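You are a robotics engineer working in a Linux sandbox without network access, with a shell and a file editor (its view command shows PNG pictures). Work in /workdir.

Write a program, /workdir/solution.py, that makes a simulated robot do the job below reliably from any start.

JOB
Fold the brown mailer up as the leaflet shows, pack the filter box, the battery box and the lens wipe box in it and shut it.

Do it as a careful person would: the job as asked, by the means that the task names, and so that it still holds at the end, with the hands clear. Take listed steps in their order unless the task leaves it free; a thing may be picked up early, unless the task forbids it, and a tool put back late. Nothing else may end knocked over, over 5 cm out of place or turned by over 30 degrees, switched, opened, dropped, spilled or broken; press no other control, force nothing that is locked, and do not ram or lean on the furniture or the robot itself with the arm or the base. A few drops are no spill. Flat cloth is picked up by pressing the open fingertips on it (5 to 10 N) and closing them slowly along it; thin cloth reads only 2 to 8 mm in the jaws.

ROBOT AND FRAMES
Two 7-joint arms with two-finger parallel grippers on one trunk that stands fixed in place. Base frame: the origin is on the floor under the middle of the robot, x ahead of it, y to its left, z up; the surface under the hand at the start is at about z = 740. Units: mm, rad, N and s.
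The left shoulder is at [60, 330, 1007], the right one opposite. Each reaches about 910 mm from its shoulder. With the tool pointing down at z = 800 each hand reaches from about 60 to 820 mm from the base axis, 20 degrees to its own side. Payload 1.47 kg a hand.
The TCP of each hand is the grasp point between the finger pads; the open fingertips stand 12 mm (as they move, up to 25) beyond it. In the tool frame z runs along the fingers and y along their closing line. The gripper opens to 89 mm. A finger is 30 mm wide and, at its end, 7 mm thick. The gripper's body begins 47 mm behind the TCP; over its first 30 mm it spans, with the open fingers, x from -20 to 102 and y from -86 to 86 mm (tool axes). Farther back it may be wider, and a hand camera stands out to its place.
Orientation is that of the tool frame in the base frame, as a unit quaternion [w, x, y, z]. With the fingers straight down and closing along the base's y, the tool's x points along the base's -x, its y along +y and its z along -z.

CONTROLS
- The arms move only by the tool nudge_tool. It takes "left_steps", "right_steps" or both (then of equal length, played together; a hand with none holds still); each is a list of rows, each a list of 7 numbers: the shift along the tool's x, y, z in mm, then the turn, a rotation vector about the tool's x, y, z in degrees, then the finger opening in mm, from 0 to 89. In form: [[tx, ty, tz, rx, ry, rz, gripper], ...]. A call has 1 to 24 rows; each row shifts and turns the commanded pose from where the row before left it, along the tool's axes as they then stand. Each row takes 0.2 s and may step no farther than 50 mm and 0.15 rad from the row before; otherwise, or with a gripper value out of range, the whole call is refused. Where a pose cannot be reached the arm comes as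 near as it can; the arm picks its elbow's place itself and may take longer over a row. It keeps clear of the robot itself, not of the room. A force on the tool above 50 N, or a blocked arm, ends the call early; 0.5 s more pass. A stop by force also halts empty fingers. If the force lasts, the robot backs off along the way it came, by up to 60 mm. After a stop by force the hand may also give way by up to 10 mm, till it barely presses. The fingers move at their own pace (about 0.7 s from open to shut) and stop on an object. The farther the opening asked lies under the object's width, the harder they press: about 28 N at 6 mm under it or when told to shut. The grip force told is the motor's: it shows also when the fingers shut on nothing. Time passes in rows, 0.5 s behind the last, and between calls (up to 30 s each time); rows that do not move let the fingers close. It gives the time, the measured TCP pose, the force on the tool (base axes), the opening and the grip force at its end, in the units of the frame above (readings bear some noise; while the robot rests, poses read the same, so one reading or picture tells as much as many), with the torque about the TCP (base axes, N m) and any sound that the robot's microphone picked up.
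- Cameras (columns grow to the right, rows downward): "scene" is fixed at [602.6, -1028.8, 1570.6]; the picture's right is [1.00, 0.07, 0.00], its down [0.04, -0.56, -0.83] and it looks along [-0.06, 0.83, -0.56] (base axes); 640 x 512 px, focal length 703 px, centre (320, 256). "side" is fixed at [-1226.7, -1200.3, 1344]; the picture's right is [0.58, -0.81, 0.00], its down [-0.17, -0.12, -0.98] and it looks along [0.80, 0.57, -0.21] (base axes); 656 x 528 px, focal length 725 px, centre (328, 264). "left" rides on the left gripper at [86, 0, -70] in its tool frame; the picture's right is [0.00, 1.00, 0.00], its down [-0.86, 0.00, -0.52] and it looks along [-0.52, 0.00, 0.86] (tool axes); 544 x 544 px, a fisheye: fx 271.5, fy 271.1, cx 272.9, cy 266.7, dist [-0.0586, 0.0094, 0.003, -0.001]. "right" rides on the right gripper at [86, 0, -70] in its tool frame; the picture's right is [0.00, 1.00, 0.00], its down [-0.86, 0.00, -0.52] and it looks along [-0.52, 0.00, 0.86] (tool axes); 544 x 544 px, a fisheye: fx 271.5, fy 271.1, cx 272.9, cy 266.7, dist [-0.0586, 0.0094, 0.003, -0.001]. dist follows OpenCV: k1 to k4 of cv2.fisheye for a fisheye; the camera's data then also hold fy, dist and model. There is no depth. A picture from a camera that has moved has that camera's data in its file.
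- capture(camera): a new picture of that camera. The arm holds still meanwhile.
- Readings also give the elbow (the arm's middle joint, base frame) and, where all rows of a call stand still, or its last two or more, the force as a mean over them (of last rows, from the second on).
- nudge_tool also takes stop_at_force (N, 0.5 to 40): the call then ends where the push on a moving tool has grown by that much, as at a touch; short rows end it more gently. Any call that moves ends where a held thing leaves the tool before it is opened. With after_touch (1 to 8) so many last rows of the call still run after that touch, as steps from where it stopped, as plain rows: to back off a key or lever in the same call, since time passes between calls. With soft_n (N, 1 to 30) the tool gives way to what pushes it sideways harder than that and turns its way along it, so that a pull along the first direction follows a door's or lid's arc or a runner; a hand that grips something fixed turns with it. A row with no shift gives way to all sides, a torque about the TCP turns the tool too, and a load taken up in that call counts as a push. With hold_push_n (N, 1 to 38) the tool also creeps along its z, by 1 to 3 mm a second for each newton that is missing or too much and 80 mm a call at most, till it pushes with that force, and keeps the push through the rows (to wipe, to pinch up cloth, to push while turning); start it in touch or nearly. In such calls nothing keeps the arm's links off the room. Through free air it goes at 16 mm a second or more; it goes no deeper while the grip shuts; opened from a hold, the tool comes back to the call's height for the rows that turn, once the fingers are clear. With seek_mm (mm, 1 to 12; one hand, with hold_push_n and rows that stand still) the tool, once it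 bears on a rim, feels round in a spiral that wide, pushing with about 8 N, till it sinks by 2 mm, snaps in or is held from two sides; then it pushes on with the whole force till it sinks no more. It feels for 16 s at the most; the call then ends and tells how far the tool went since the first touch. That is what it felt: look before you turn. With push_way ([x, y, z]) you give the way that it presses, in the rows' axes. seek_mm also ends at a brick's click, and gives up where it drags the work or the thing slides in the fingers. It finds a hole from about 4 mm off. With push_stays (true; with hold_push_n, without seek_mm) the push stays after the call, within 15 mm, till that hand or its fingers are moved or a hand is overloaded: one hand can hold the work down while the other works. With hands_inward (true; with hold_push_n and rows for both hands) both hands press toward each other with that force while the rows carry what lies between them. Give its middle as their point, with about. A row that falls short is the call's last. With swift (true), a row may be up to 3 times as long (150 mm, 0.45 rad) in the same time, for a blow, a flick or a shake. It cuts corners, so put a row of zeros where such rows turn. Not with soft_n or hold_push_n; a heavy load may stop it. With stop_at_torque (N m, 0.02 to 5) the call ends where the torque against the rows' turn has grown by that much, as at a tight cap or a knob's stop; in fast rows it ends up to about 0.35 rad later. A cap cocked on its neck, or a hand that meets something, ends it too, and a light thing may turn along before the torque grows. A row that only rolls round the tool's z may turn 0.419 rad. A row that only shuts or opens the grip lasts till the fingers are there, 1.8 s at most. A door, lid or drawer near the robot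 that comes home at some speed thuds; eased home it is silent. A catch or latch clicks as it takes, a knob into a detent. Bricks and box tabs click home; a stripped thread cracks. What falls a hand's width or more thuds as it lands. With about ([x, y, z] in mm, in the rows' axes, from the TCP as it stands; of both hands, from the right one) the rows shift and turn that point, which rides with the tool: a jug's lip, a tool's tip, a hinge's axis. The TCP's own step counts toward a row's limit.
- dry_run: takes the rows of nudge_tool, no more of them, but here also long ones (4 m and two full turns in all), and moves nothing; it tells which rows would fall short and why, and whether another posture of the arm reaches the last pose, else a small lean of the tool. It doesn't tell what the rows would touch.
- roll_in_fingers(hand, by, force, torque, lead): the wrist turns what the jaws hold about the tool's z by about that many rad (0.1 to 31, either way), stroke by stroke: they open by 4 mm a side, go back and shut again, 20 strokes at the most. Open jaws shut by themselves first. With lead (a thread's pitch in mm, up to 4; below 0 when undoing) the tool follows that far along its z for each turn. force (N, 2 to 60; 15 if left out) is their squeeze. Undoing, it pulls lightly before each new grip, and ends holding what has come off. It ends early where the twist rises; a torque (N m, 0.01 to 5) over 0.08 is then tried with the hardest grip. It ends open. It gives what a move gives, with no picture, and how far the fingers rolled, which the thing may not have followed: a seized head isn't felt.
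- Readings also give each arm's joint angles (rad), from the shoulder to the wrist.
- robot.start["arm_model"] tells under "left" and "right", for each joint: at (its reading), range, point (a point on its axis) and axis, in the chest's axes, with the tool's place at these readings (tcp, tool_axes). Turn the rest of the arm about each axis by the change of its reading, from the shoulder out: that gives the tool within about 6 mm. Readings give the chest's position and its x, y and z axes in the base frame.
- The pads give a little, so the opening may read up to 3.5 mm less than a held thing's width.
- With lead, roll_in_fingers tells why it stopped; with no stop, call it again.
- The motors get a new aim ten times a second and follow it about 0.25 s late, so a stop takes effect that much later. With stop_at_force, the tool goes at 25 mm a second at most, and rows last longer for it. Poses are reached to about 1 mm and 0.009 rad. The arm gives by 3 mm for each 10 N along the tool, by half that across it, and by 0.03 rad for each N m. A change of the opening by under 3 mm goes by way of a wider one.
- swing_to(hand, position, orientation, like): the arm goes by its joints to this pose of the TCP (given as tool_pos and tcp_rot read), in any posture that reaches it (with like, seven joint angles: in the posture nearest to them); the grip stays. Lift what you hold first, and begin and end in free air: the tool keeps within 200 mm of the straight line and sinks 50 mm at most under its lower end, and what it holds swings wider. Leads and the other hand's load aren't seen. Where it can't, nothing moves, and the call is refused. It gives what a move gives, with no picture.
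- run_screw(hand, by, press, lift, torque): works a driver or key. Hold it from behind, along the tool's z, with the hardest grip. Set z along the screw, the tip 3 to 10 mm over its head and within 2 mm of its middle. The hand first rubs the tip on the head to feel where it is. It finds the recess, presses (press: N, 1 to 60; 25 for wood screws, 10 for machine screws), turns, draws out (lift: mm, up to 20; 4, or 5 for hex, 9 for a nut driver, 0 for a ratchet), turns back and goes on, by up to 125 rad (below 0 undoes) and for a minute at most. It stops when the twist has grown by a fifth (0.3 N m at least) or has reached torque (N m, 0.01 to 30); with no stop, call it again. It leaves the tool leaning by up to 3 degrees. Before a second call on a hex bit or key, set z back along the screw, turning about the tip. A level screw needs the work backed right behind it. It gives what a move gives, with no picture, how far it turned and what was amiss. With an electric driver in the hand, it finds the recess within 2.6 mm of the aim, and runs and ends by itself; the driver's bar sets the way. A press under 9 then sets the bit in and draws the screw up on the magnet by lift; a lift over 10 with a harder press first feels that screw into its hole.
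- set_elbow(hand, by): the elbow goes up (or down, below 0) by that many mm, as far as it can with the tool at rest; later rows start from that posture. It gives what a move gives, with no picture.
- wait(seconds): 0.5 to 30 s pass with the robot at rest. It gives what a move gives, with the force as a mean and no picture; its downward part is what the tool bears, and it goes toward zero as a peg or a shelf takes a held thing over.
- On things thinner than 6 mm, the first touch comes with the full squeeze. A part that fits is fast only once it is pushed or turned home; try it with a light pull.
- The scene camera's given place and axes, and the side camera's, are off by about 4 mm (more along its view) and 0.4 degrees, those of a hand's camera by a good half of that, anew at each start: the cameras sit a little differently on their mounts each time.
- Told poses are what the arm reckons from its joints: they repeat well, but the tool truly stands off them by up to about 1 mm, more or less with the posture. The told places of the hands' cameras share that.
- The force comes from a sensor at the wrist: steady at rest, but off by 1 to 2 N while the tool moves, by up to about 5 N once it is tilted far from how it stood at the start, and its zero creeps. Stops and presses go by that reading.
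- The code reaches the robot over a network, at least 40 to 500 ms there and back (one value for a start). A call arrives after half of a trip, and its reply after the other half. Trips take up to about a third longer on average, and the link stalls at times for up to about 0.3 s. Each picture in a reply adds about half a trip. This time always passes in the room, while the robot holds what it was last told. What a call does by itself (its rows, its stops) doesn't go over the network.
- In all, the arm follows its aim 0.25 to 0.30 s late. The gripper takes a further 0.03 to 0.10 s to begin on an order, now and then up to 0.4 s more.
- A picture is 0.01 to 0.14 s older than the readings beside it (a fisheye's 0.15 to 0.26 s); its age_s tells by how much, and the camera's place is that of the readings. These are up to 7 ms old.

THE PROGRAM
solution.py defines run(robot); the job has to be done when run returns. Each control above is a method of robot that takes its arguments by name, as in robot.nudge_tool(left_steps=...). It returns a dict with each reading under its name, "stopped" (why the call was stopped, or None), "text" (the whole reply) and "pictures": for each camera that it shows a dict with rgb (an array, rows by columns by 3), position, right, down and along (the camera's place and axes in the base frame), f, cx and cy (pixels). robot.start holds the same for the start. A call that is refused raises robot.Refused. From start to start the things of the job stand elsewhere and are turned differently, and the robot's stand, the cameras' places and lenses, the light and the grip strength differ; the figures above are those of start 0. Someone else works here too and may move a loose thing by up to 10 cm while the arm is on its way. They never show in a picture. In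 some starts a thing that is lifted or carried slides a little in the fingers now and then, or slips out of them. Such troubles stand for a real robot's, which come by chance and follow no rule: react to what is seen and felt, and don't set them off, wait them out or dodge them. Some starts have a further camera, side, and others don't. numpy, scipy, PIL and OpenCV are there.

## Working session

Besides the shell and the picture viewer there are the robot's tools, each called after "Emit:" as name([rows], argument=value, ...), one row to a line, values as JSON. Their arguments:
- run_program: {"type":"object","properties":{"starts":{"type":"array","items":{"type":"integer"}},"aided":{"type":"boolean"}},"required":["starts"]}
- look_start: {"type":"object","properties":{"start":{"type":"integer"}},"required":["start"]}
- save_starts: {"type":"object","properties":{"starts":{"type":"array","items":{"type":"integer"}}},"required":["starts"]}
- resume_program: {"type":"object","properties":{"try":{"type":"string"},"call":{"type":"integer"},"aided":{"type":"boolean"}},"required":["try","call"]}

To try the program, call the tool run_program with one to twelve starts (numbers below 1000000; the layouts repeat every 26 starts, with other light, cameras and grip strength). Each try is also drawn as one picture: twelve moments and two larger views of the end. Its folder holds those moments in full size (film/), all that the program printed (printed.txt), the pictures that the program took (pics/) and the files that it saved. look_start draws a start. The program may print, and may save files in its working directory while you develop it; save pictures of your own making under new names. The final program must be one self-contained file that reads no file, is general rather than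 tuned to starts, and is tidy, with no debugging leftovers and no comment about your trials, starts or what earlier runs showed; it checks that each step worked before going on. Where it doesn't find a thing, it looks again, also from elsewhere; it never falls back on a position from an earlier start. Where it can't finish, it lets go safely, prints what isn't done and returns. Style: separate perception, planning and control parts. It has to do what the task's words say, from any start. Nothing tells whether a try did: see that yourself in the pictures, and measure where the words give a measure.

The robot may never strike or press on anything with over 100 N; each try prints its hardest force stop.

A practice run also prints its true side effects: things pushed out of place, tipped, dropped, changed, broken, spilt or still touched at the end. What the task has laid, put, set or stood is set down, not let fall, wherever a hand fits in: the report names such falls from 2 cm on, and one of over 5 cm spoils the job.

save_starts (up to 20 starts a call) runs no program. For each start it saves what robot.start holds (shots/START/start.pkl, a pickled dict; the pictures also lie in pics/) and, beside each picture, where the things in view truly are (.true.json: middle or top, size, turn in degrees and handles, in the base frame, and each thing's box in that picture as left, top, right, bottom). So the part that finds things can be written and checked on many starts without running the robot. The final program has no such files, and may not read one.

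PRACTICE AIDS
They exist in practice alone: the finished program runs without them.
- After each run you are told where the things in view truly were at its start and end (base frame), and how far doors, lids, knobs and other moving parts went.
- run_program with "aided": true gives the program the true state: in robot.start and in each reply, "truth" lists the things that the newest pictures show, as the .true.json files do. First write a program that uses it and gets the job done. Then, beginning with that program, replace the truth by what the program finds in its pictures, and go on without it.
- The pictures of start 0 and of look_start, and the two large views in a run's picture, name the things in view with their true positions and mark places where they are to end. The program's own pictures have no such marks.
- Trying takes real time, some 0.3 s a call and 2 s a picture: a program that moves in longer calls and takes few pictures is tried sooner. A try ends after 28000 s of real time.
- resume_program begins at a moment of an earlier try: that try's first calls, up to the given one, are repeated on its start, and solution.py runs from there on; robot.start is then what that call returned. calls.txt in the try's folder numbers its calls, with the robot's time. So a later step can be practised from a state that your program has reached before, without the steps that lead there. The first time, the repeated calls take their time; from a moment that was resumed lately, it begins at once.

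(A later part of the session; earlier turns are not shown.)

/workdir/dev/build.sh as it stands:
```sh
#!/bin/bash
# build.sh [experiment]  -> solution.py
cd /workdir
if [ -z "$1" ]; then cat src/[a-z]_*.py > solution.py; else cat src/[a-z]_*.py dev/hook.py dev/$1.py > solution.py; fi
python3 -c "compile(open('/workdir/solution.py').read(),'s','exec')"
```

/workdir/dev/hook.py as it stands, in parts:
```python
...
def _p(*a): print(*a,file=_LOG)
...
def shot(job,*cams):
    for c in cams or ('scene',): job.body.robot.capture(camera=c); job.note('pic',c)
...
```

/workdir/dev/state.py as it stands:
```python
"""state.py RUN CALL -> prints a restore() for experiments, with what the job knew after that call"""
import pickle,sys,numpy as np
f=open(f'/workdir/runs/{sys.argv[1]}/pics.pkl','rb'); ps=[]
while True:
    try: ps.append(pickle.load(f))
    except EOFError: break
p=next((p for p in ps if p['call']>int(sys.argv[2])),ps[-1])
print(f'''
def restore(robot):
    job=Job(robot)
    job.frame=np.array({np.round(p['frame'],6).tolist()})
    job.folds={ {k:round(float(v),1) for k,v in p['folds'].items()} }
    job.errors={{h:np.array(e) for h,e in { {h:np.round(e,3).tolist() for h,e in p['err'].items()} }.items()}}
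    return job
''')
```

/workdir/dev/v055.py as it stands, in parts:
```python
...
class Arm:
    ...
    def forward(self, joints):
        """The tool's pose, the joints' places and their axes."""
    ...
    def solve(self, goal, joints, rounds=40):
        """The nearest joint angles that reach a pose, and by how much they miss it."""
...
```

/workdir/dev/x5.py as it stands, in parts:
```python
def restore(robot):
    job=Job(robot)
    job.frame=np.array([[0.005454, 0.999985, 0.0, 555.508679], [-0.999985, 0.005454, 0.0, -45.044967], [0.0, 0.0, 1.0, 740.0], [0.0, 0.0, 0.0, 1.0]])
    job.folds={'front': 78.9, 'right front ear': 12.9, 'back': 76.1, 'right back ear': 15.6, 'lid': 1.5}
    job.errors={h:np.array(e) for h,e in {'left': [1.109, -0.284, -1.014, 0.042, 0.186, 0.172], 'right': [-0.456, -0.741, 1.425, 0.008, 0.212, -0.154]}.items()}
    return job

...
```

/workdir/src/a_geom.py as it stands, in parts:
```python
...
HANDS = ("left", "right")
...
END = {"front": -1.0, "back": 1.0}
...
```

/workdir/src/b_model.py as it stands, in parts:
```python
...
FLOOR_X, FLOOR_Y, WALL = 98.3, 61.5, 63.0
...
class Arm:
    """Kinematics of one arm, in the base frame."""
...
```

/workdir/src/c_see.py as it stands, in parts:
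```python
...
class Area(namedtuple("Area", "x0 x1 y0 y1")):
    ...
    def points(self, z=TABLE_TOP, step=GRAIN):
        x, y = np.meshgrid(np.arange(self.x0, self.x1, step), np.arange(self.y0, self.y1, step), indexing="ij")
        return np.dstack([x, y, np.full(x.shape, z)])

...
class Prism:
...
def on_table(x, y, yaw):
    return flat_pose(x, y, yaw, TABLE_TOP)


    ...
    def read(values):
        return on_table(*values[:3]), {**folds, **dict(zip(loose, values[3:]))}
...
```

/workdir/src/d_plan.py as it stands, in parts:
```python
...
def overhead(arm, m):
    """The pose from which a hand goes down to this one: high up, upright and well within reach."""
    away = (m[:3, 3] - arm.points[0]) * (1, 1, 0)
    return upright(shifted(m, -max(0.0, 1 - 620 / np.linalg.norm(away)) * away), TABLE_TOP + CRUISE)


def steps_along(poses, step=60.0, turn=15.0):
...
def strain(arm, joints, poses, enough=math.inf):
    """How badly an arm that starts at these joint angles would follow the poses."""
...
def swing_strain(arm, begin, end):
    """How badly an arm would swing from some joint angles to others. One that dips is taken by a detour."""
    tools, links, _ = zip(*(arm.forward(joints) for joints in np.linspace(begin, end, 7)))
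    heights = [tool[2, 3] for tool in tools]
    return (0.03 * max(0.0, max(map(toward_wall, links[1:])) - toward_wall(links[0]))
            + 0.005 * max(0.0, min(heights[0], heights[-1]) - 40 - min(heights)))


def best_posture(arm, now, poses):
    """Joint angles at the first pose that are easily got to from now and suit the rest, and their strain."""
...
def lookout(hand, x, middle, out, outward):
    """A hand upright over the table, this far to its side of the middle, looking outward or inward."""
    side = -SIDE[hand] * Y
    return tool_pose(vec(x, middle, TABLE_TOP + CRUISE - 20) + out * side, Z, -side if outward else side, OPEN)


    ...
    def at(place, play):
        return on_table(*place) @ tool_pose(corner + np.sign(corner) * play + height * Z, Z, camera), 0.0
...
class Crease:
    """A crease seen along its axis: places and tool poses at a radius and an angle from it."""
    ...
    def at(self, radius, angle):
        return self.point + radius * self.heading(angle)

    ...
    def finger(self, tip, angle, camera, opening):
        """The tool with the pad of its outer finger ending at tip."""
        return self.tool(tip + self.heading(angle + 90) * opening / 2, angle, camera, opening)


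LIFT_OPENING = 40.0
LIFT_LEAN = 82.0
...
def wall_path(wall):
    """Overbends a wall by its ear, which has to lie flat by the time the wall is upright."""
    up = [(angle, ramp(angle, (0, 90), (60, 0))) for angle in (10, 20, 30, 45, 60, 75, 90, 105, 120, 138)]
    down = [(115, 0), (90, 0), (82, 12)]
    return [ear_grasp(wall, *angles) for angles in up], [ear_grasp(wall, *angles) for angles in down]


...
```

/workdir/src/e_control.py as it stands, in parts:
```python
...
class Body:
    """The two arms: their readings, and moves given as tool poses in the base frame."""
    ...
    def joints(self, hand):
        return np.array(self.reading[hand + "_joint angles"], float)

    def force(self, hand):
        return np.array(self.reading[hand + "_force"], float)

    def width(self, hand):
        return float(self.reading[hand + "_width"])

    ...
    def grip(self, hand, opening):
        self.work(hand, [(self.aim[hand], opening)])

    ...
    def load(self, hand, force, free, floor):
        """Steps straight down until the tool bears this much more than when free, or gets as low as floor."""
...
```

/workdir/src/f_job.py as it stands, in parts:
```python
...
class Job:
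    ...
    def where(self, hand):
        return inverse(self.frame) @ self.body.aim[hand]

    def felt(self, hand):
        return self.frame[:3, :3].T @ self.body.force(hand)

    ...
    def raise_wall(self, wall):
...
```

```bash
cd /workdir; for r in 059 065; do for d in runs/${r}_*; do echo -n "$d: "; grep -A1 "held" $d/log.txt | grep enter | awk '{printf "%s%s ", substr($4,1,1), $5}'; echo; done; done; sed -n 66,78p runs/065_start60/calls.txt | tr '\n' ';'; echo; sed -n 196,203p runs/065_start57/calls.txt | tr '\n' ';';echo;  sed -n 229,236p runs/065_start29/calls.txt | tr '\n' ';'
(python3 dev/state.py 065_start60 60; cat <<'EOF'
def run(robot):
    job=restore(robot); b=job.body
    real=Body.call
    def call(self,c,**a):
        real(self,c,**a); r=self.reading
        _p(_calls[0],c,r['time'],*[(np.round(self.joints(h),2).tolist(),self.force(h),np.array(r[h+'_tool_pos'])) for h in HANDS])
    Body.call=call
    try: job.raise_wall('front')
    except Trouble as t: print(t)
    shot(job,'scene')
EOF
) > dev/x5.py; dev/build.sh x5; grep -n "#5[5-9] \|#6[0-5] " runs/065_start60/log.txt | cut -c1-150
```

```text
runs/059_start10: r2.9 r2.5 l0.5 r0.3 r0.1 l0.2 r0.5 l1.8 r0.2 
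runs/059_start11: r1.0 r2.5 l0.7 l0.7 r0.3 r0.1 l0.1 r0.6 l0.6 r0.1 
runs/059_start12: r2.5 r2.4 l0.7 r0.3 r0.1 l0.2 r0.5 l1.8 r0.2 
runs/059_start13: r2.2 r2.8 l0.6 r0.3 r0.1 l0.2 r0.6 l0.6 r0.2 
runs/059_start14: r4.0 r2.6 l0.5 r0.3 r0.1 l0.2 r0.5 l1.7 r0.2 
runs/059_start16: r2.4 r2.4 l0.9 r0.3 r0.1 l0.2 r0.5 l1.7 r0.2 
runs/059_start17: r4.1 r2.7 l0.6 r0.4 r0.1 l0.2 r0.5 l2.0 r0.2 
runs/059_start18: r4.0 r2.6 l0.5 r0.3 r0.1 l0.2 r0.4 l1.6 r0.2 
runs/059_start19: r2.0 r2.2 l0.7 r0.3 r0.2 l0.2 r0.6 l0.7 r0.2 
runs/059_start27: r3.5 r2.5 l0.8 r0.3 r0.1 l0.2 r0.5 l1.7 r0.2 
runs/059_start46: r3.7 r2.6 l0.6 r0.3 r0.1 l0.2 r0.4 
runs/059_start9: r3.2 r2.5 l0.7 r0.5 r0.1 l0.2 r0.5 l2.0 r0.2 
runs/065_start21: r2.5 r2.5 l0.5 r0.4 r0.1 l0.2 r0.9 l2.0 
runs/065_start22: r4.3 r2.6 l0.7 r0.3 r0.1 l0.2 r0.8 l1.8 r0.2 
runs/065_start24: r2.3 r2.5 l1.1 r0.4 r0.1 l0.2 r0.9 l1.8 r0.2 
runs/065_start25: r3.4 r2.4 l0.8 r0.3 r0.1 l0.2 r0.8 l1.5 r0.2 
runs/065_start29: r2.4 r2.2 l0.6 r0.3 r0.1 l0.2 l0.2 r1.1 l0.7 r0.2 
runs/065_start37: r1.4 r2.1 l0.7 r0.4 r0.1 l0.2 r0.7 l1.2 r0.1 
runs/065_start52: r3.0 r2.5 l1.0 r0.3 r0.1 l0.3 r0.8 l1.2 r0.2 
runs/065_start54: r3.5 r2.4 l1.0 r0.2 r0.1 l0.3 r0.8 l1.2 r0.1 
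runs/065_start57: r2.6 r2.6 r2.4 l0.6 r0.3 r0.1 r0.1 l0.2 r0.8 l1.2 r0.2 
runs/065_start59: r4.2 r2.6 l0.6 r0.3 r0.1 l0.2 r0.8 l1.6 r0.2 
runs/065_start60: r3.4 r3.3 r2.4 l0.5 r0.3 r0.1 l0.2 r0.8 l1.9 r0.2 
runs/065_start72: r3.7 r2.6 l0.7 r0.2 r0.1 l0.3 r0.8 l1.2 r0.1 
66 170.3 s nudge_tool;67 171.8 s nudge_tool;68 175.5 s swing_to;69 177.6 s nudge_tool;70 178.9 s nudge_tool;71 180.7 s nudge_tool;72 182.6 s nudge_tool;73 187.5 s nudge_tool;74 189.6 s nudge_tool;75 193.9 s nudge_tool;76 195.1 s nudge_tool;77 196.2 s nudge_tool;78 199.5 s nudge_tool;
196 575.0 s nudge_tool;197 576.1 s nudge_tool;198 581.1 s nudge_tool;199 583.4 s nudge_tool;200 587.9 s nudge_tool;201 589.3 s nudge_tool;202 590.5 s nudge_tool;203 592.7 s nudge_tool;
229 641.2 s nudge_tool;230 642.1 s nudge_tool;231 647.0 s nudge_tool;232 649.2 s nudge_tool;233 654.3 s nudge_tool;234 655.4 s nudge_tool;235 656.5 s nudge_tool;236 658.6 s nudge_tool;21:154.4 #61 survey 348.0 [-0.5  0.5  2.7 -0.1 -0.1  0.1] [-1.6  0.8  0.6 -0.   0.2 -0.1] | ~=499,-19,742_y-91
23:154.4 #61 arrange [495. -20. -90.] 1 |
24:162.5 #62 enter left 0.1 |
25:168.6 #65 touched [ 0.4 -0.5  0.2] |
```

```bash
cd /workdir; (python3 dev/state.py 065_start60 61; cat <<'EOF'
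def run(robot):
    job=restore(robot); b=job.body
    b.opening={'left':0.0,'right':40.0}
    real=Body.call
    def show(self,c):
        r=self.reading
        job.note(c,*[x for h in HANDS for x in (job.felt(h),job.where(h)[:3,3],self.width(h))])
    def call(self,c,**a):
        real(self,c,**a); show(self,c)
    Body.call=call
    show(b,'start'); _p([np.round(b.joints(h),2).tolist() for h in HANDS]); shot(job,'scene','left','right')
    try:
        for w in (30,20,12,6,0): b.grip('right',w)
    except Trouble as t: print(t)
    shot(job,'scene')
EOF
) > dev/x5.py; dev/build.sh x5
```

```text
(no output)
```

Emit:
resume_program(try="065_start60", call=75, aided=true)

```text
start 60: the program ran to its end; ended at 200 s after 9 calls; force stops 0; side effects: spares box front is still touched; spares box right front ear is still touched; picture: runs/066_start60/film.png
truly, at the start (base frame, mm): brown mailer middle [519.0, -3.0, 741.0], turned -88.0 degrees; filter box middle [422.0, 283.0, 748.0], turned 164.0 degrees; brown mailer inside top [523.0, -2.0, 743.0], turned -88.0 degrees; battery box middle [412.0, -294.0, 751.0], turned -157.0 degrees; lens wipe box middle [686.0, -254.0, 749.0], turned 56.0 degrees; brown mailer left front ear middle [423.0, 116.0, 741.0], turned to -0.0 degrees (shut 90.0, open 0.0); brown mailer left outer wall middle [515.0, 127.0, 741.0], turned to 0.0 degrees (shut 90.0, open 0.0); brown mailer left wall top middle [513.0, 162.0, 741.0], turned to 0.0 degrees (shut 90.0, open 0.0); brown mailer left inner wall middle [512.0, 196.0, 741.0], turned to 0.0 degrees (shut 90.0, open 0.0); brown mailer front wall middle [426.0, -6.0, 741.0], turned to 0.0 degrees (shut 90.0, open 0.0); brown mailer left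 back ear middle [606.0, 123.0, 741.0], turned to 0.0 degrees (shut 90.0, open 0.0); brown mailer back wall middle [612.0, 1.0, 741.0], turned to -0.0 degrees (shut 90.0, open 0.0); brown mailer right front ear middle [432.0, -128.0, 741.0], turned to -0.0 degrees (shut 90.0, open 0.0); brown mailer right inner wall middle [526.0, -202.0, 741.0], turned to 0.0 degrees (shut 90.0, open 0.0); brown mailer right wall top middle [525.0, -167.0, 741.0], turned to 0.0 degrees (shut 90.0, open 0.0); brown mailer right outer wall middle [524.0, -133.0, 741.0], turned to 0.0 degrees (shut 90.0, open 0.0)
truly, at the end (base frame, mm): brown mailer middle [499.0, -19.0, 742.0], turned -91.0 degrees; filter box middle [404.0, 349.0, 748.0], turned 130.0 degrees; brown mailer inside top [503.0, -19.0, 743.0], turned -91.0 degrees; battery box middle [413.0, -437.0, 751.0], turned -130.0 degrees; lens wipe box middle [686.0, -254.0, 749.0], turned 56.0 degrees; brown mailer right front ear middle [405.0, -126.0, 765.0], turned to 59.5 degrees (shut 90.0, open 0.0); brown mailer front wall middle [406.0, -17.0, 741.0], turned to 0.0 degrees (shut 90.0, open 0.0); brown mailer left front ear middle [409.0, 105.0, 741.0], turned to 0.0 degrees (shut 90.0, open 0.0); brown mailer right outer wall middle [497.0, -149.0, 742.0], turned to 0.0 degrees (shut 90.0, open 0.0); brown mailer right wall top middle [496.0, -184.0, 742.0], turned to 0.0 degrees (shut 90.0, open 0.0); brown mailer right inner wall middle [496.0, -218.0, 742.0], turned to 0.0 degrees (shut 90.0, open 0.0); brown mailer left outer wall middle [501.0, 111.0, 742.0], turned to 0.0 degrees (shut 90.0, open 0.0); brown mailer left wall top middle [502.0, 146.0, 742.0], turned to -0.0 degrees (shut 90.0, open 0.0); brown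 mailer back wall middle [592.0, -20.0, 742.0], turned to -0.1 degrees (shut 90.0, open 0.0); brown mailer left inner wall middle [502.0, 180.0, 742.0], turned to -0.0 degrees (shut 90.0, open 0.0); brown mailer right back ear middle [589.0, -143.0, 742.0], turned to 0.0 degrees (shut 90.0, open 0.0)
truly, parts that move: brown mailer left front ear turns from 90 (shut) to 0 (open) degrees: -0 at the start, -0 to -0 on the way, 0 at the end; brown mailer left outer wall turns from 90 (shut) to 0 (open) degrees: 0 at the start, 0 to 0 on the way, 0 at the end; brown mailer left wall top turns from 90 (shut) to 0 (open) degrees: 0 at the start, 0 to 0 on the way, -0 at the end; brown mailer left inner wall turns from 90 (shut) to 0 (open) degrees: 0 at the start, 0 to 0 on the way, -0 at the end; brown mailer front wall turns from 90 (shut) to 0 (open) degrees: 0 at the start, 0 to 0 on the way, 0 at the end; brown mailer left back ear turns from 90 (shut) to 0 (open) degrees: 0 at the start, 0 to 0 on the way, 0 at the end; brown mailer back wall turns from 90 (shut) to 0 (open) degrees: -0 at the start, -0.1 to -0 on the way, -0.1 at the end; brown mailer right front ear turns from 90 (shut) to 0 (open) degrees: -0 at the start, -0 to 69.8 on the way, 59.5 at the end
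```

```bash
cd /workdir; cut -c1-220 runs/066_start60/log.txt; ls runs/066_start60/pics/*.png
```

```text
193.9 #0 start [ 0.1 -1.1 22.4] [-19.8 -84.1  27. ] 0.0 [ 0.4 -0.4  0.5] [ 124.3 -105.8   50.5] 39.7 | Rfe=41 bat=413,-437,751_y-130 fil=404,349,748_y130 len=686,-254,749_y56 ~=499,-19,742_y-91
[[0.35, 0.4, 0.39, 2.2, -0.28, 0.56, 2.5], [1.74, -1.08, -1.8, 2.78, -2.37, 0.56, -1.08]]
193.9 #1 pic scene | Rfe=40
193.9 #2 pic left |
193.9 #3 pic right |
195.7 #4 nudge_tool [ 0.2 -1.6 23. ] [-19.8 -84.1  27. ] 0.0 [0.6 0.1 0.1] [ 124.3 -105.8   50.5] 29.6 | Rfe=45
196.8 #5 nudge_tool [ 0.3 -1.6 23.1] [-19.8 -84.1  27. ] 0.0 [0.6 0.2 0.2] [ 124.3 -105.8   50.5] 20.0 | Rfe=50
197.9 #6 nudge_tool [ 0.2 -1.6 23. ] [-19.8 -84.1  27. ] 0.0 [ 0.5 -0.4  0. ] [ 124.3 -105.8   50.5] 11.9 | Rfe=54
199.0 #7 nudge_tool [ 0.3 -1.6 22.9] [-19.8 -84.1  27. ] 0.0 [0.4 0.3 0. ] [ 124.3 -105.8   50.5] 6.1 | Rfe=57
200.1 #8 nudge_tool [ 0.3 -1.5 23. ] [-19.8 -84.1  27. ] 0.0 [-1.   1.2  0.1] [ 124.3 -105.8   50.5] 3.2 | Rfe=59
200.1 #9 pic scene |
runs/066_start60/pics/101_scene.png
runs/066_start60/pics/102_left.png
runs/066_start60/pics/103_right.png
runs/066_start60/pics/109_scene.png
```

```bash
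cd /workdir; sed -i "s/for w in (30,20,12,6,0)/for w in (0,)/; s/; shot(job,'scene','left','right')//" dev/x5.py; dev/build.sh x5
```

```text
(no output)
```

Emit:
resume_program(try="065_start60", call=75, aided=true)

```text
start 60: the program ran to its end; ended at 195 s after 2 calls; force stops 1, the hardest at 50 N; side effects: spares box front is still touched; spares box right front ear is still touched; picture: runs/067_start60/film.png
truly, at the start (base frame, mm): brown mailer middle [519.0, -3.0, 741.0], turned -88.0 degrees; filter box middle [422.0, 283.0, 748.0], turned 164.0 degrees; brown mailer inside top [523.0, -2.0, 743.0], turned -88.0 degrees; battery box middle [412.0, -294.0, 751.0], turned -157.0 degrees; lens wipe box middle [686.0, -254.0, 749.0], turned 56.0 degrees; brown mailer left front ear middle [423.0, 116.0, 741.0], turned to -0.0 degrees (shut 90.0, open 0.0); brown mailer left outer wall middle [515.0, 127.0, 741.0], turned to 0.0 degrees (shut 90.0, open 0.0); brown mailer left wall top middle [513.0, 162.0, 741.0], turned to 0.0 degrees (shut 90.0, open 0.0); brown mailer left inner wall middle [512.0, 196.0, 741.0], turned to 0.0 degrees (shut 90.0, open 0.0); brown mailer front wall middle [426.0, -6.0, 741.0], turned to 0.0 degrees (shut 90.0, open 0.0); brown mailer left back ear middle [606.0, 123.0, 741.0], turned to 0.0 degrees (shut 90.0, open 0.0); brown mailer back wall middle [612.0, 1.0, 741.0], turned to -0.0 degrees (shut 90.0, open 0.0); brown mailer right front ear middle [432.0, -128.0, 741.0], turned to -0.0 degrees (shut 90.0, open 0.0); brown mailer right inner wall middle [526.0, -202.0, 741.0], turned to 0.0 degrees (shut 90.0, open 0.0); brown mailer right wall top middle [525.0, -167.0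, 741.0], turned to 0.0 degrees (shut 90.0, open 0.0); brown mailer right outer wall middle [524.0, -133.0, 741.0], turned to 0.0 degrees (shut 90.0, open 0.0)
truly, at the end (base frame, mm): brown mailer middle [499.0, -19.0, 742.0], turned -91.0 degrees; filter box middle [404.0, 349.0, 748.0], turned 130.0 degrees; brown mailer inside top [503.0, -19.0, 743.0], turned -91.0 degrees; battery box middle [413.0, -437.0, 751.0], turned -130.0 degrees; lens wipe box middle [686.0, -254.0, 749.0], turned 56.0 degrees; brown mailer right front ear middle [405.0, -126.0, 765.0], turned to 59.3 degrees (shut 90.0, open 0.0); brown mailer front wall middle [406.0, -17.0, 741.0], turned to 0.0 degrees (shut 90.0, open 0.0); brown mailer left front ear middle [409.0, 105.0, 742.0], turned to 0.0 degrees (shut 90.0, open 0.0); brown mailer right outer wall middle [497.0, -149.0, 742.0], turned to 0.0 degrees (shut 90.0, open 0.0); brown mailer right wall top middle [496.0, -184.0, 742.0], turned to 0.0 degrees (shut 90.0, open 0.0); brown mailer right inner wall middle [495.0, -218.0, 742.0], turned to 0.0 degrees (shut 90.0, open 0.0); brown mailer left outer wall middle [501.0, 111.0, 742.0], turned to 0.0 degrees (shut 90.0, open 0.0); brown mailer left wall top middle [501.0, 146.0, 742.0], turned to -0.0 degrees (shut 90.0, open 0.0); brown mailer back wall middle [592.0, -20.0, 742.0], turned to -0.0 degrees (shut 90.0, open 0.0); brown mailer left inner wall middle [502.0, 180.0, 742.0], turned to -0.0 degrees (shut 90.0, open 0.0); brown mailer right back ear middle [588.0, -143.0, 742.0], turned to 0.0 degrees (shut 90.0, open 0.0)
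truly, parts that move: brown mailer left front ear turns from 90 (shut) to 0 (open) degrees: -0 at the start, -0 to -0 on the way, 0 at the end; brown mailer left outer wall turns from 90 (shut) to 0 (open) degrees: 0 at the start, 0 to 0 on the way, 0 at the end; brown mailer left wall top turns from 90 (shut) to 0 (open) degrees: 0 at the start, 0 to 0 on the way, -0 at the end; brown mailer left inner wall turns from 90 (shut) to 0 (open) degrees: 0 at the start, 0 to 0 on the way, -0 at the end; brown mailer front wall turns from 90 (shut) to 0 (open) degrees: 0 at the start, 0 to 0 on the way, 0 at the end; brown mailer left back ear turns from 90 (shut) to 0 (open) degrees: 0 at the start, 0 to 0 on the way, 0 at the end; brown mailer back wall turns from 90 (shut) to 0 (open) degrees: -0 at the start, -0.1 to -0 on the way, -0 at the end; brown mailer right front ear turns from 90 (shut) to 0 (open) degrees: -0 at the start, -0 to 59.3 on the way, 59.3 at the end
a move was stopped: stopped in row 1 (left hand): the force on the tool passed its limit at 50 N (the readings are from after the stop); the commanded pose is now the measured one
```

```bash
cd /workdir; cut -c1-220 runs/067_start60/log.txt; grep -h -A1 "lifting" runs/065_*/log.txt | grep grasp | awk '{$1="";$2="";$3="";print}' | tr -s ' ' | paste - - - - | cut -c1-250
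```

```text
193.9 #0 start [ 0.1 -1.1 22.4] [-19.8 -84.1  27. ] 0.0 [ 0.4 -0.4  0.5] [ 124.3 -105.8   50.5] 39.7 | Rfe=41 bat=413,-437,751_y-130 fil=404,349,748_y130 len=686,-254,749_y56 ~=499,-19,742_y-91
[[0.35, 0.4, 0.39, 2.2, -0.28, 0.56, 2.5], [1.74, -1.08, -1.8, 2.78, -2.37, 0.56, -1.08]]
   >> stopped in row 1 (left hand): the force on the tool passed its limit at 50 N (the readings are from after the stop); the commanded pose is now the mea
195.1 #1 nudge_tool [ 0.2 -0.3  0.1] [-19.8 -84.1  27. ] 0.0 [-0.4 -0.3  1.6] [ 124.3 -105.8   50.5] 3.2 | Rfe=59 b=0
   !! TROUBLE a move was stopped: stopped in row 1 (left hand): the force on the tool passed its limit at 50 N (the readings are from after the stop); the commanded pose is now the measured one
195.1 #2 pic scene |
 ear 3.3 [-0.4 0.9 1.1] | Rfe=59	 ear 3.3 [-2.3 0.2 1.5] | Rbe=59 f=79	 side wall 2.9 [-2.3 0.9 -0.3] | Rin=57 Rout=7	 side wall 3.3 [ 2.5 -0.1 0.4] | Lin=58 Lout=7 Ltop=10 ~=489,-25,741_y-89
 ear 3.3 [-1.8 0.8 1.1] | Rfe=60	 ear 3.3 [-0.4 0.2 -0.3] | Rbe=59	 side wall 3.0 [-3.5 1. -0.3] | Rin=55 Rout=8 Rtop=11	 side wall 3.0 [4.1 0.6 0.1] | Lin=53 Lout=8
 ear 3.2 [-2.2 2. 1.4] | Rfe=59	 ear 3.2 [0.6 1.9 2.7] | Rbe=59	 side wall 3.2 [-1.9 2.1 0.8] | Rin=57 Rout=6	 side wall 2.9 [ 2.1 -1.2 0.1] | Lin=58 Lout=6 Ltop=10
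 ear 3.1 [-0.4 1.4 1.6] | Rfe=59	 ear 3.1 [-0.9 1.1 1.1] | Rbe=60	 side wall 3.1 [-2.3 1.4 0.5] | Rin=55 ~=492,-26,741_y-87	 side wall 3.1 [ 3.8 -0.1 0.1] | Lin=53 Ltop=12
 ear 2.9 [-0.6 1.4 0.2] | Rfe=59	 ear 3.2 [ 0.7 -0.1 0.2] | Rbe=60	 side wall 2.9 [-3.1 0.7 0.3] | Rin=55 ~=471,-95,741_y-90	 ear 3.0 [ 2.9 -1.4 2.8] | Rfe=60
 ear 3.0 [2.9 0.4 0.5] | Rbe=61	 side wall 3.3 [-1.1 -0.4 0.7] | Rin=56 Rout=6 Rtop=12	 side wall 3.3 [2.8 1. 0. ] | Lin=61 Lout=4 Ltop=9	 ear 3.2 [ 0.4 0.4 -0.2] | Rfe=60
 ear 2.9 [ 0.4 -0.3 0.7] | Rbe=60	 side wall 2.9 [-2.9 0.3 -0.2] | Rin=55 Rout=8 Rtop=11 ~=489,-29,741_y-86	 side wall 3.2 [ 1.6 0.8 -0.3] | Lin=53 Lout=9 Ltop=12 ~=490,-29,741_y-86	 ear 3.3 [2.9 0.1 1. ] | Rfe=60
 ear 2.6 [ 2. -1.3 -0.3] | Rbe=60	 side wall 3.3 [-2.2 0.8 0.3] | Rin=55 Rtop=11 ~=498,-25,741_y-84	 side wall 2.6 [ 2.9 0.6 -0.2] | Lin=56	 ear 0.0 [ 0.6 -0.3 0. ] |
 ear 3.3 [-1. 0.6 1.2] | Rfe=59 b=0	 ear 3.3 [-1.5 0.2 1.2] | Rbe=59	 side wall 3.3 [ 3.7 1.2 -1.1] | Lin=53	 ear 3.2 [-1.9 1.4 -0.8] | Rfe=60 b=0
 ear 3.2 [-0.1 1.5 1.6] | Rbe=60	 side wall 2.8 [-2. 1.3 0. ] | Rin=57 Rout=7 Rtop=10 ~=506,-31,741_y-89	 side wall 3.2 [ 4.2 -0.1 0.5] | Lin=58 Ltop=10	 ear 2.9 [ 0.8 -0.4 0.3] | Rbe=60
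 side wall 2.9 [-1.1 0.7 0.7] | Rin=58 Rout=6 Rtop=10	 side wall 3.2 [3.8 1.2 0.2] | Lin=59 Lout=5 Ltop=10	 ear 3.3 [-1.1 0.4 1.6] | Rfe=60 b=0	 ear 3.3 [ 1.8 0.4 -0.1] | Rbe=60
 side wall 2.6 [-1.5 0.7 0.5] | Rin=59 Rout=5	 side wall 3.3 [ 3.1 -0.5 0. ] | Lin=60 Lout=5 Ltop=9		
```

```bash
cd /workdir; grep -B12 "enter right 4.3" runs/065_start22/log.txt | grep "seen" ; cat > /tmp/k2.py <<'EOF'
import pickle,glob,sys,time
src=''.join(open(f).read() for f in sorted(glob.glob('/workdir/src/[a-z]_*.py')))
exec(src)
np.set_printoptions(suppress=True,precision=2,linewidth=200)
start=pickle.load(open('/workdir/shots/22/start.pkl','rb'))
arm=Arm(start,'right'); print(arm.low,arm.high); print(np.round(arm.points))
for place in ((512,-22,-91),(499,-19,-91),(470,-90,-90),(555,-40,-90)):
  for wall in END:
    fr=on_table(*place); end=END[wall]
    now=best_posture(arm,np.array(start['right_joint angles']),[lookout('right',340,place[1],320,True)])[0]
    cr=Crease(f"right {wall} ear", along=end*(FLOOR_Y+26))
    tools=[fr@m for m,_ in [cr.finger(cr.at(cr.reach+8,0),LIFT_LEAN,end*Y,LIFT_OPENING)]+wall_path(wall)[0]]
    poses=steps_along([overhead(arm,tools[0])]+tools); tried=[]; out=[]
    away=poses[0][:3,3]-arm.points[0]
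    seeds=[[math.atan2(away[1], away[0]) - twist, lean, twist, 1.9, *wrist, roll]
             for lean, twist in ((0.5, 0.0), (0.5, -0.5), (0.5, 0.5), (0.5, -1.0), (0.5, 1.0), (-0.5, 0.7), (-0.5, -0.7))
             for wrist in ((0.0, 1.3), (1.5, -0.8), (-1.5, -0.8)) for roll in (-2.0, 0.0, 2.0)]
    for seed in [now]+seeds:
        j,miss=arm.solve(poses[0],seed,25)
        if miss<1 and all(np.abs(j-k).max()>0.15 for k in tried):
            tried.append(j); k=j; low=1e9
            for g in poses:
                k,_=arm.solve(g,k,12); l=arm.forward(k)[1]; low=min(low,l[4:,2].min()-740)
            out.append((strain(arm,j,poses)+swing_strain(arm,now,j),j,k,low,l[3:]))
    print(place,wall)
    for c,j,k,low,l in sorted(out,key=lambda o:o[0])[:3]: print('  %.1f'%c,j,k,'low %.0f'%low,np.round(l).tolist())
EOF
python3 /tmp/k2.py
```

```text
      seen [510.9 -21.1 -91.9]
[-3.05 -2.02 -3.05 -0.05 -3.05 -1.66 -3.05] [3.05 2.06 3.05 3.16 3.05 3.11 3.05]
[[  60. -330. 1007.]
 [  60. -330. 1007.]
 [  28. -491. 1250.]
 [  70. -468. 1271.]
 [ 352. -265. 1320.]
 [ 352. -265. 1320.]
 [ 410. -215. 1223.]]
(512, -22, -91) front
  4.2 [ 1.71 -0.6  -0.96  2.   -0.48  1.52 -2.25] [ 2.03 -1.38 -2.03  1.96 -0.11  1.05 -1.06] low 79 [[231.0, -572.0, 1039.0], [497.0, -408.0, 878.0], [497.0, -408.0, 878.0], [532.0, -306.0, 819.0]]
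  4.3 [-0.67 -0.48  0.87  2.01  0.36  1.46 -3.02] [-0.82  1.    0.8   1.95  0.45  1.12 -1.46] low 79 [[269.0, -499.0, 1135.0], [509.0, -394.0, 902.0], [509.0, -394.0, 902.0], [532.0, -306.0, 819.0]]
  4.6 [ 1.89 -0.76 -1.01  1.98 -0.63  1.62 -2.12] [ 2.05 -1.34 -2.05  1.96 -0.05  1.04 -1.1 ] low 79 [[235.0, -567.0, 1051.0], [497.0, -407.0, 881.0], [497.0, -407.0, 881.0], [532.0, -306.0, 819.0]]
(512, -22, -91) back
  2.5 [-0.1   0.33  0.51  1.36 -0.16  1.49  0.41] [-1.36  1.57  1.08  2.4  -0.43  0.06 -2.43] low 79 [[167.0, -607.0, 984.0], [376.0, -360.0, 848.0], [376.0, -360.0, 848.0], [482.0, -305.0, 819.0]]
  3.4 [-0.31  0.39  0.8   1.35 -0.28  1.51  0.49] [-1.42  1.69  1.06  2.34 -0.9   0.15 -2.07] low 79 [[150.0, -607.0, 946.0], [378.0, -370.0, 822.0], [378.0, -370.0, 822.0], [482.0, -305.0, 819.0]]
  4.9 [ 0.14  0.31  0.19  1.36 -0.06  1.48  0.35] [-1.3   1.44  1.18  2.4   0.36  0.06 -3.05] low 79 [[185.0, -600.0, 1026.0], [393.0, -351.0, 890.0], [393.0, -351.0, 890.0], [482.0, -305.0, 819.0]]
(499, -19, -91) front
  3.4 [ 1.91 -0.81 -0.98  2.01 -0.65  1.64 -2.07] [ 2.01 -1.36 -2.04  2.02 -0.09  1.02 -1.07] low 79 [[226.0, -574.0, 1046.0], [484.0, -405.0, 879.0], [484.0, -405.0, 879.0], [519.0, -303.0, 819.0]]
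  4.2 [ 1.09  0.29 -0.84  1.48 -2.92 -1.47  0.27] [ 0.01  1.28 -0.2   1.36 -2.   -1.63  1.29] low 44 [[356.0, -338.0, 1041.0], [587.0, -399.0, 784.0], [587.0, -399.0, 784.0], [519.0, -303.0, 819.0]]
  5.2 [-1.32  0.73  2.18  2.02 -0.58  1.59 -2.13] [-1.13  1.35  1.1   2.02 -0.09  1.02 -1.08] low 79 [[226.0, -574.0, 1047.0], [484.0, -404.0, 879.0], [484.0, -404.0, 879.0], [519.0, -303.0, 819.0]]
(499, -19, -91) back
  2.5 [-0.12  0.29  0.52  1.42 -0.14  1.47  0.42] [-1.38  1.55  1.07  2.44 -0.44  0.04 -2.44] low 79 [[162.0, -609.0, 986.0], [363.0, -357.0, 848.0], [363.0, -357.0, 848.0], [469.0, -302.0, 819.0]]
  2.6 [ 0.04  0.27  0.33  1.42 -0.09  1.46  0.38] [-1.35  1.49  1.13  2.46  0.03  0.02 -2.81] low 79 [[171.0, -606.0, 1009.0], [370.0, -350.0, 874.0], [370.0, -350.0, 874.0], [469.0, -302.0, 819.0]]
  3.3 [-0.32  0.34  0.79  1.42 -0.24  1.48  0.48] [-1.42  1.66  1.04  2.39 -0.89  0.11 -2.09] low 79 [[147.0, -610.0, 954.0], [364.0, -367.0, 824.0], [364.0, -367.0, 824.0], [469.0, -302.0, 819.0]]
(470, -90, -90) front
  2.3 [-1.53  0.91  2.32  2.15 -0.62  1.69 -2.2 ] [-1.28  1.29  1.07  2.04 -0.09  1.17 -1.16] low 79 [[187.0, -593.0, 1065.0], [463.0, -473.0, 885.0], [463.0, -473.0, 885.0], [495.0, -373.0, 819.0]]
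  2.4 [ 1.72 -1.01 -0.84  2.14 -0.69  1.76 -2.11] [ 1.78 -1.45 -1.98  2.03 -0.29  1.2  -1.  ] low 79 [[168.0, -607.0, 1020.0], [461.0, -478.0, 875.0], [461.0, -478.0, 875.0], [495.0, -373.0, 819.0]]
  5.0 [ 1.5  -0.83 -0.79  2.16 -0.55  1.62 -2.27] [ 2.82 -1.25 -3.05  1.4  -2.36 -1.52  1.33] low 45 [[341.0, -420.0, 1049.0], [568.0, -467.0, 785.0], [568.0, -467.0, 785.0], [495.0, -373.0, 819.0]]
(470, -90, -90) back
  2.3 [-0.4   0.12  0.64  1.63 -0.07  1.42  0.25] [-1.63  1.52  1.08  2.48 -0.38  0.27 -2.56] low 79 [[88.0, -626.0, 998.0], [341.0, -427.0, 857.0], [341.0, -427.0, 857.0], [445.0, -373.0, 819.0]]
  3.2 [-0.2   0.1   0.42  1.63 -0.04  1.42  0.22] [-1.56  1.37  1.12  2.49  0.13  0.25 -2.94] low 79 [[111.0, -621.0, 1043.0], [351.0, -422.0, 883.0], [351.0, -422.0, 883.0], [445.0, -373.0, 819.0]]
  3.6 [-0.76  0.18  1.06  1.63 -0.16  1.43  0.31] [-1.74  1.74  1.06  2.42 -0.9   0.42 -2.19] low 79 [[57.0, -618.0, 931.0], [340.0, -437.0, 830.0], [340.0, -437.0, 830.0], [445.0, -373.0, 819.0]]
(555, -40, -90) front
  1.0 [ 1.65 -0.41 -1.08  1.9  -0.36  1.45 -2.49] [ 2.29 -1.19 -2.25  1.72  0.23  1.21 -1.29] low 79 [[277.0, -518.0, 1087.0], [552.0, -418.0, 893.0], [552.0, -418.0, 893.0], [580.0, -323.0, 819.0]]
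  3.9 [-1.21  0.69  2.    1.87 -0.62  1.59 -2.27] [-0.98  1.36  1.06  1.73 -0.01  1.19 -1.12] low 79 [[261.0, -547.0, 1044.0], [548.0, -424.0, 882.0], [548.0, -424.0, 882.0], [580.0, -323.0, 819.0]]
  4.1 [-0.82 -0.33  1.    1.91  0.28  1.42 -3.03] [-0.79  1.12  0.81  1.72  0.34  1.23 -1.36] low 79 [[284.0, -502.0, 1102.0], [555.0, -416.0, 897.0], [555.0, -416.0, 897.0], [580.0, -323.0, 819.0]]
(555, -40, -90) back
  2.4 [ 0.09  0.49  0.24  1.1  -0.11  1.56  0.31] [-1.25  1.47  1.16  2.23  0.08  0.18 -2.8 ] low 79 [[198.0, -594.0, 1015.0], [432.0, -373.0, 874.0], [432.0, -373.0, 874.0], [530.0, -323.0, 819.0]]
  2.7 [-0.04  0.51  0.46  1.1  -0.22  1.58  0.36] [-1.31  1.6   1.14  2.22 -0.39  0.2  -2.44] low 79 [[183.0, -600.0, 977.0], [425.0, -380.0, 849.0], [425.0, -380.0, 849.0], [530.0, -323.0, 819.0]]
  3.3 [-0.14  0.54  0.63  1.09 -0.31  1.59  0.41] [-1.34  1.7   1.15  2.19 -0.67  0.25 -2.24] low 79 [[171.0, -600.0, 949.0], [425.0, -385.0, 834.0], [425.0, -385.0, 834.0], [530.0, -323.0, 819.0]]
```

```bash
cd /workdir && ls && ls src dev && wc -l src/*.py && cat dev/build.sh
```

```text
dev
pics
runs
shots
solution.py
src
start0
dev:
a.png
b.png
build.sh
cam.py
crop.py
e1.py
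hook.py
last.sh
lib0.py
m.png
mont.py
pics.py
state.py
v055.py
view.py
x0.py
x1.py
x2.py
x3.py
x4.py
x5.py

src:
a_geom.py
b_model.py
c_see.py
d_plan.py
e_control.py
f_job.py
  104 src/a_geom.py
  120 src/b_model.py
  338 src/c_see.py
  504 src/d_plan.py
  168 src/e_control.py
  606 src/f_job.py
 1840 total
#!/bin/bash
# build.sh [experiment]  -> solution.py
cd /workdir
if [ -z "$1" ]; then cat src/[a-z]_*.py > solution.py; else cat src/[a-z]_*.py dev/hook.py dev/$1.py > solution.py; fi
python3 -c "compile(open('/workdir/solution.py').read(),'s','exec')"
```

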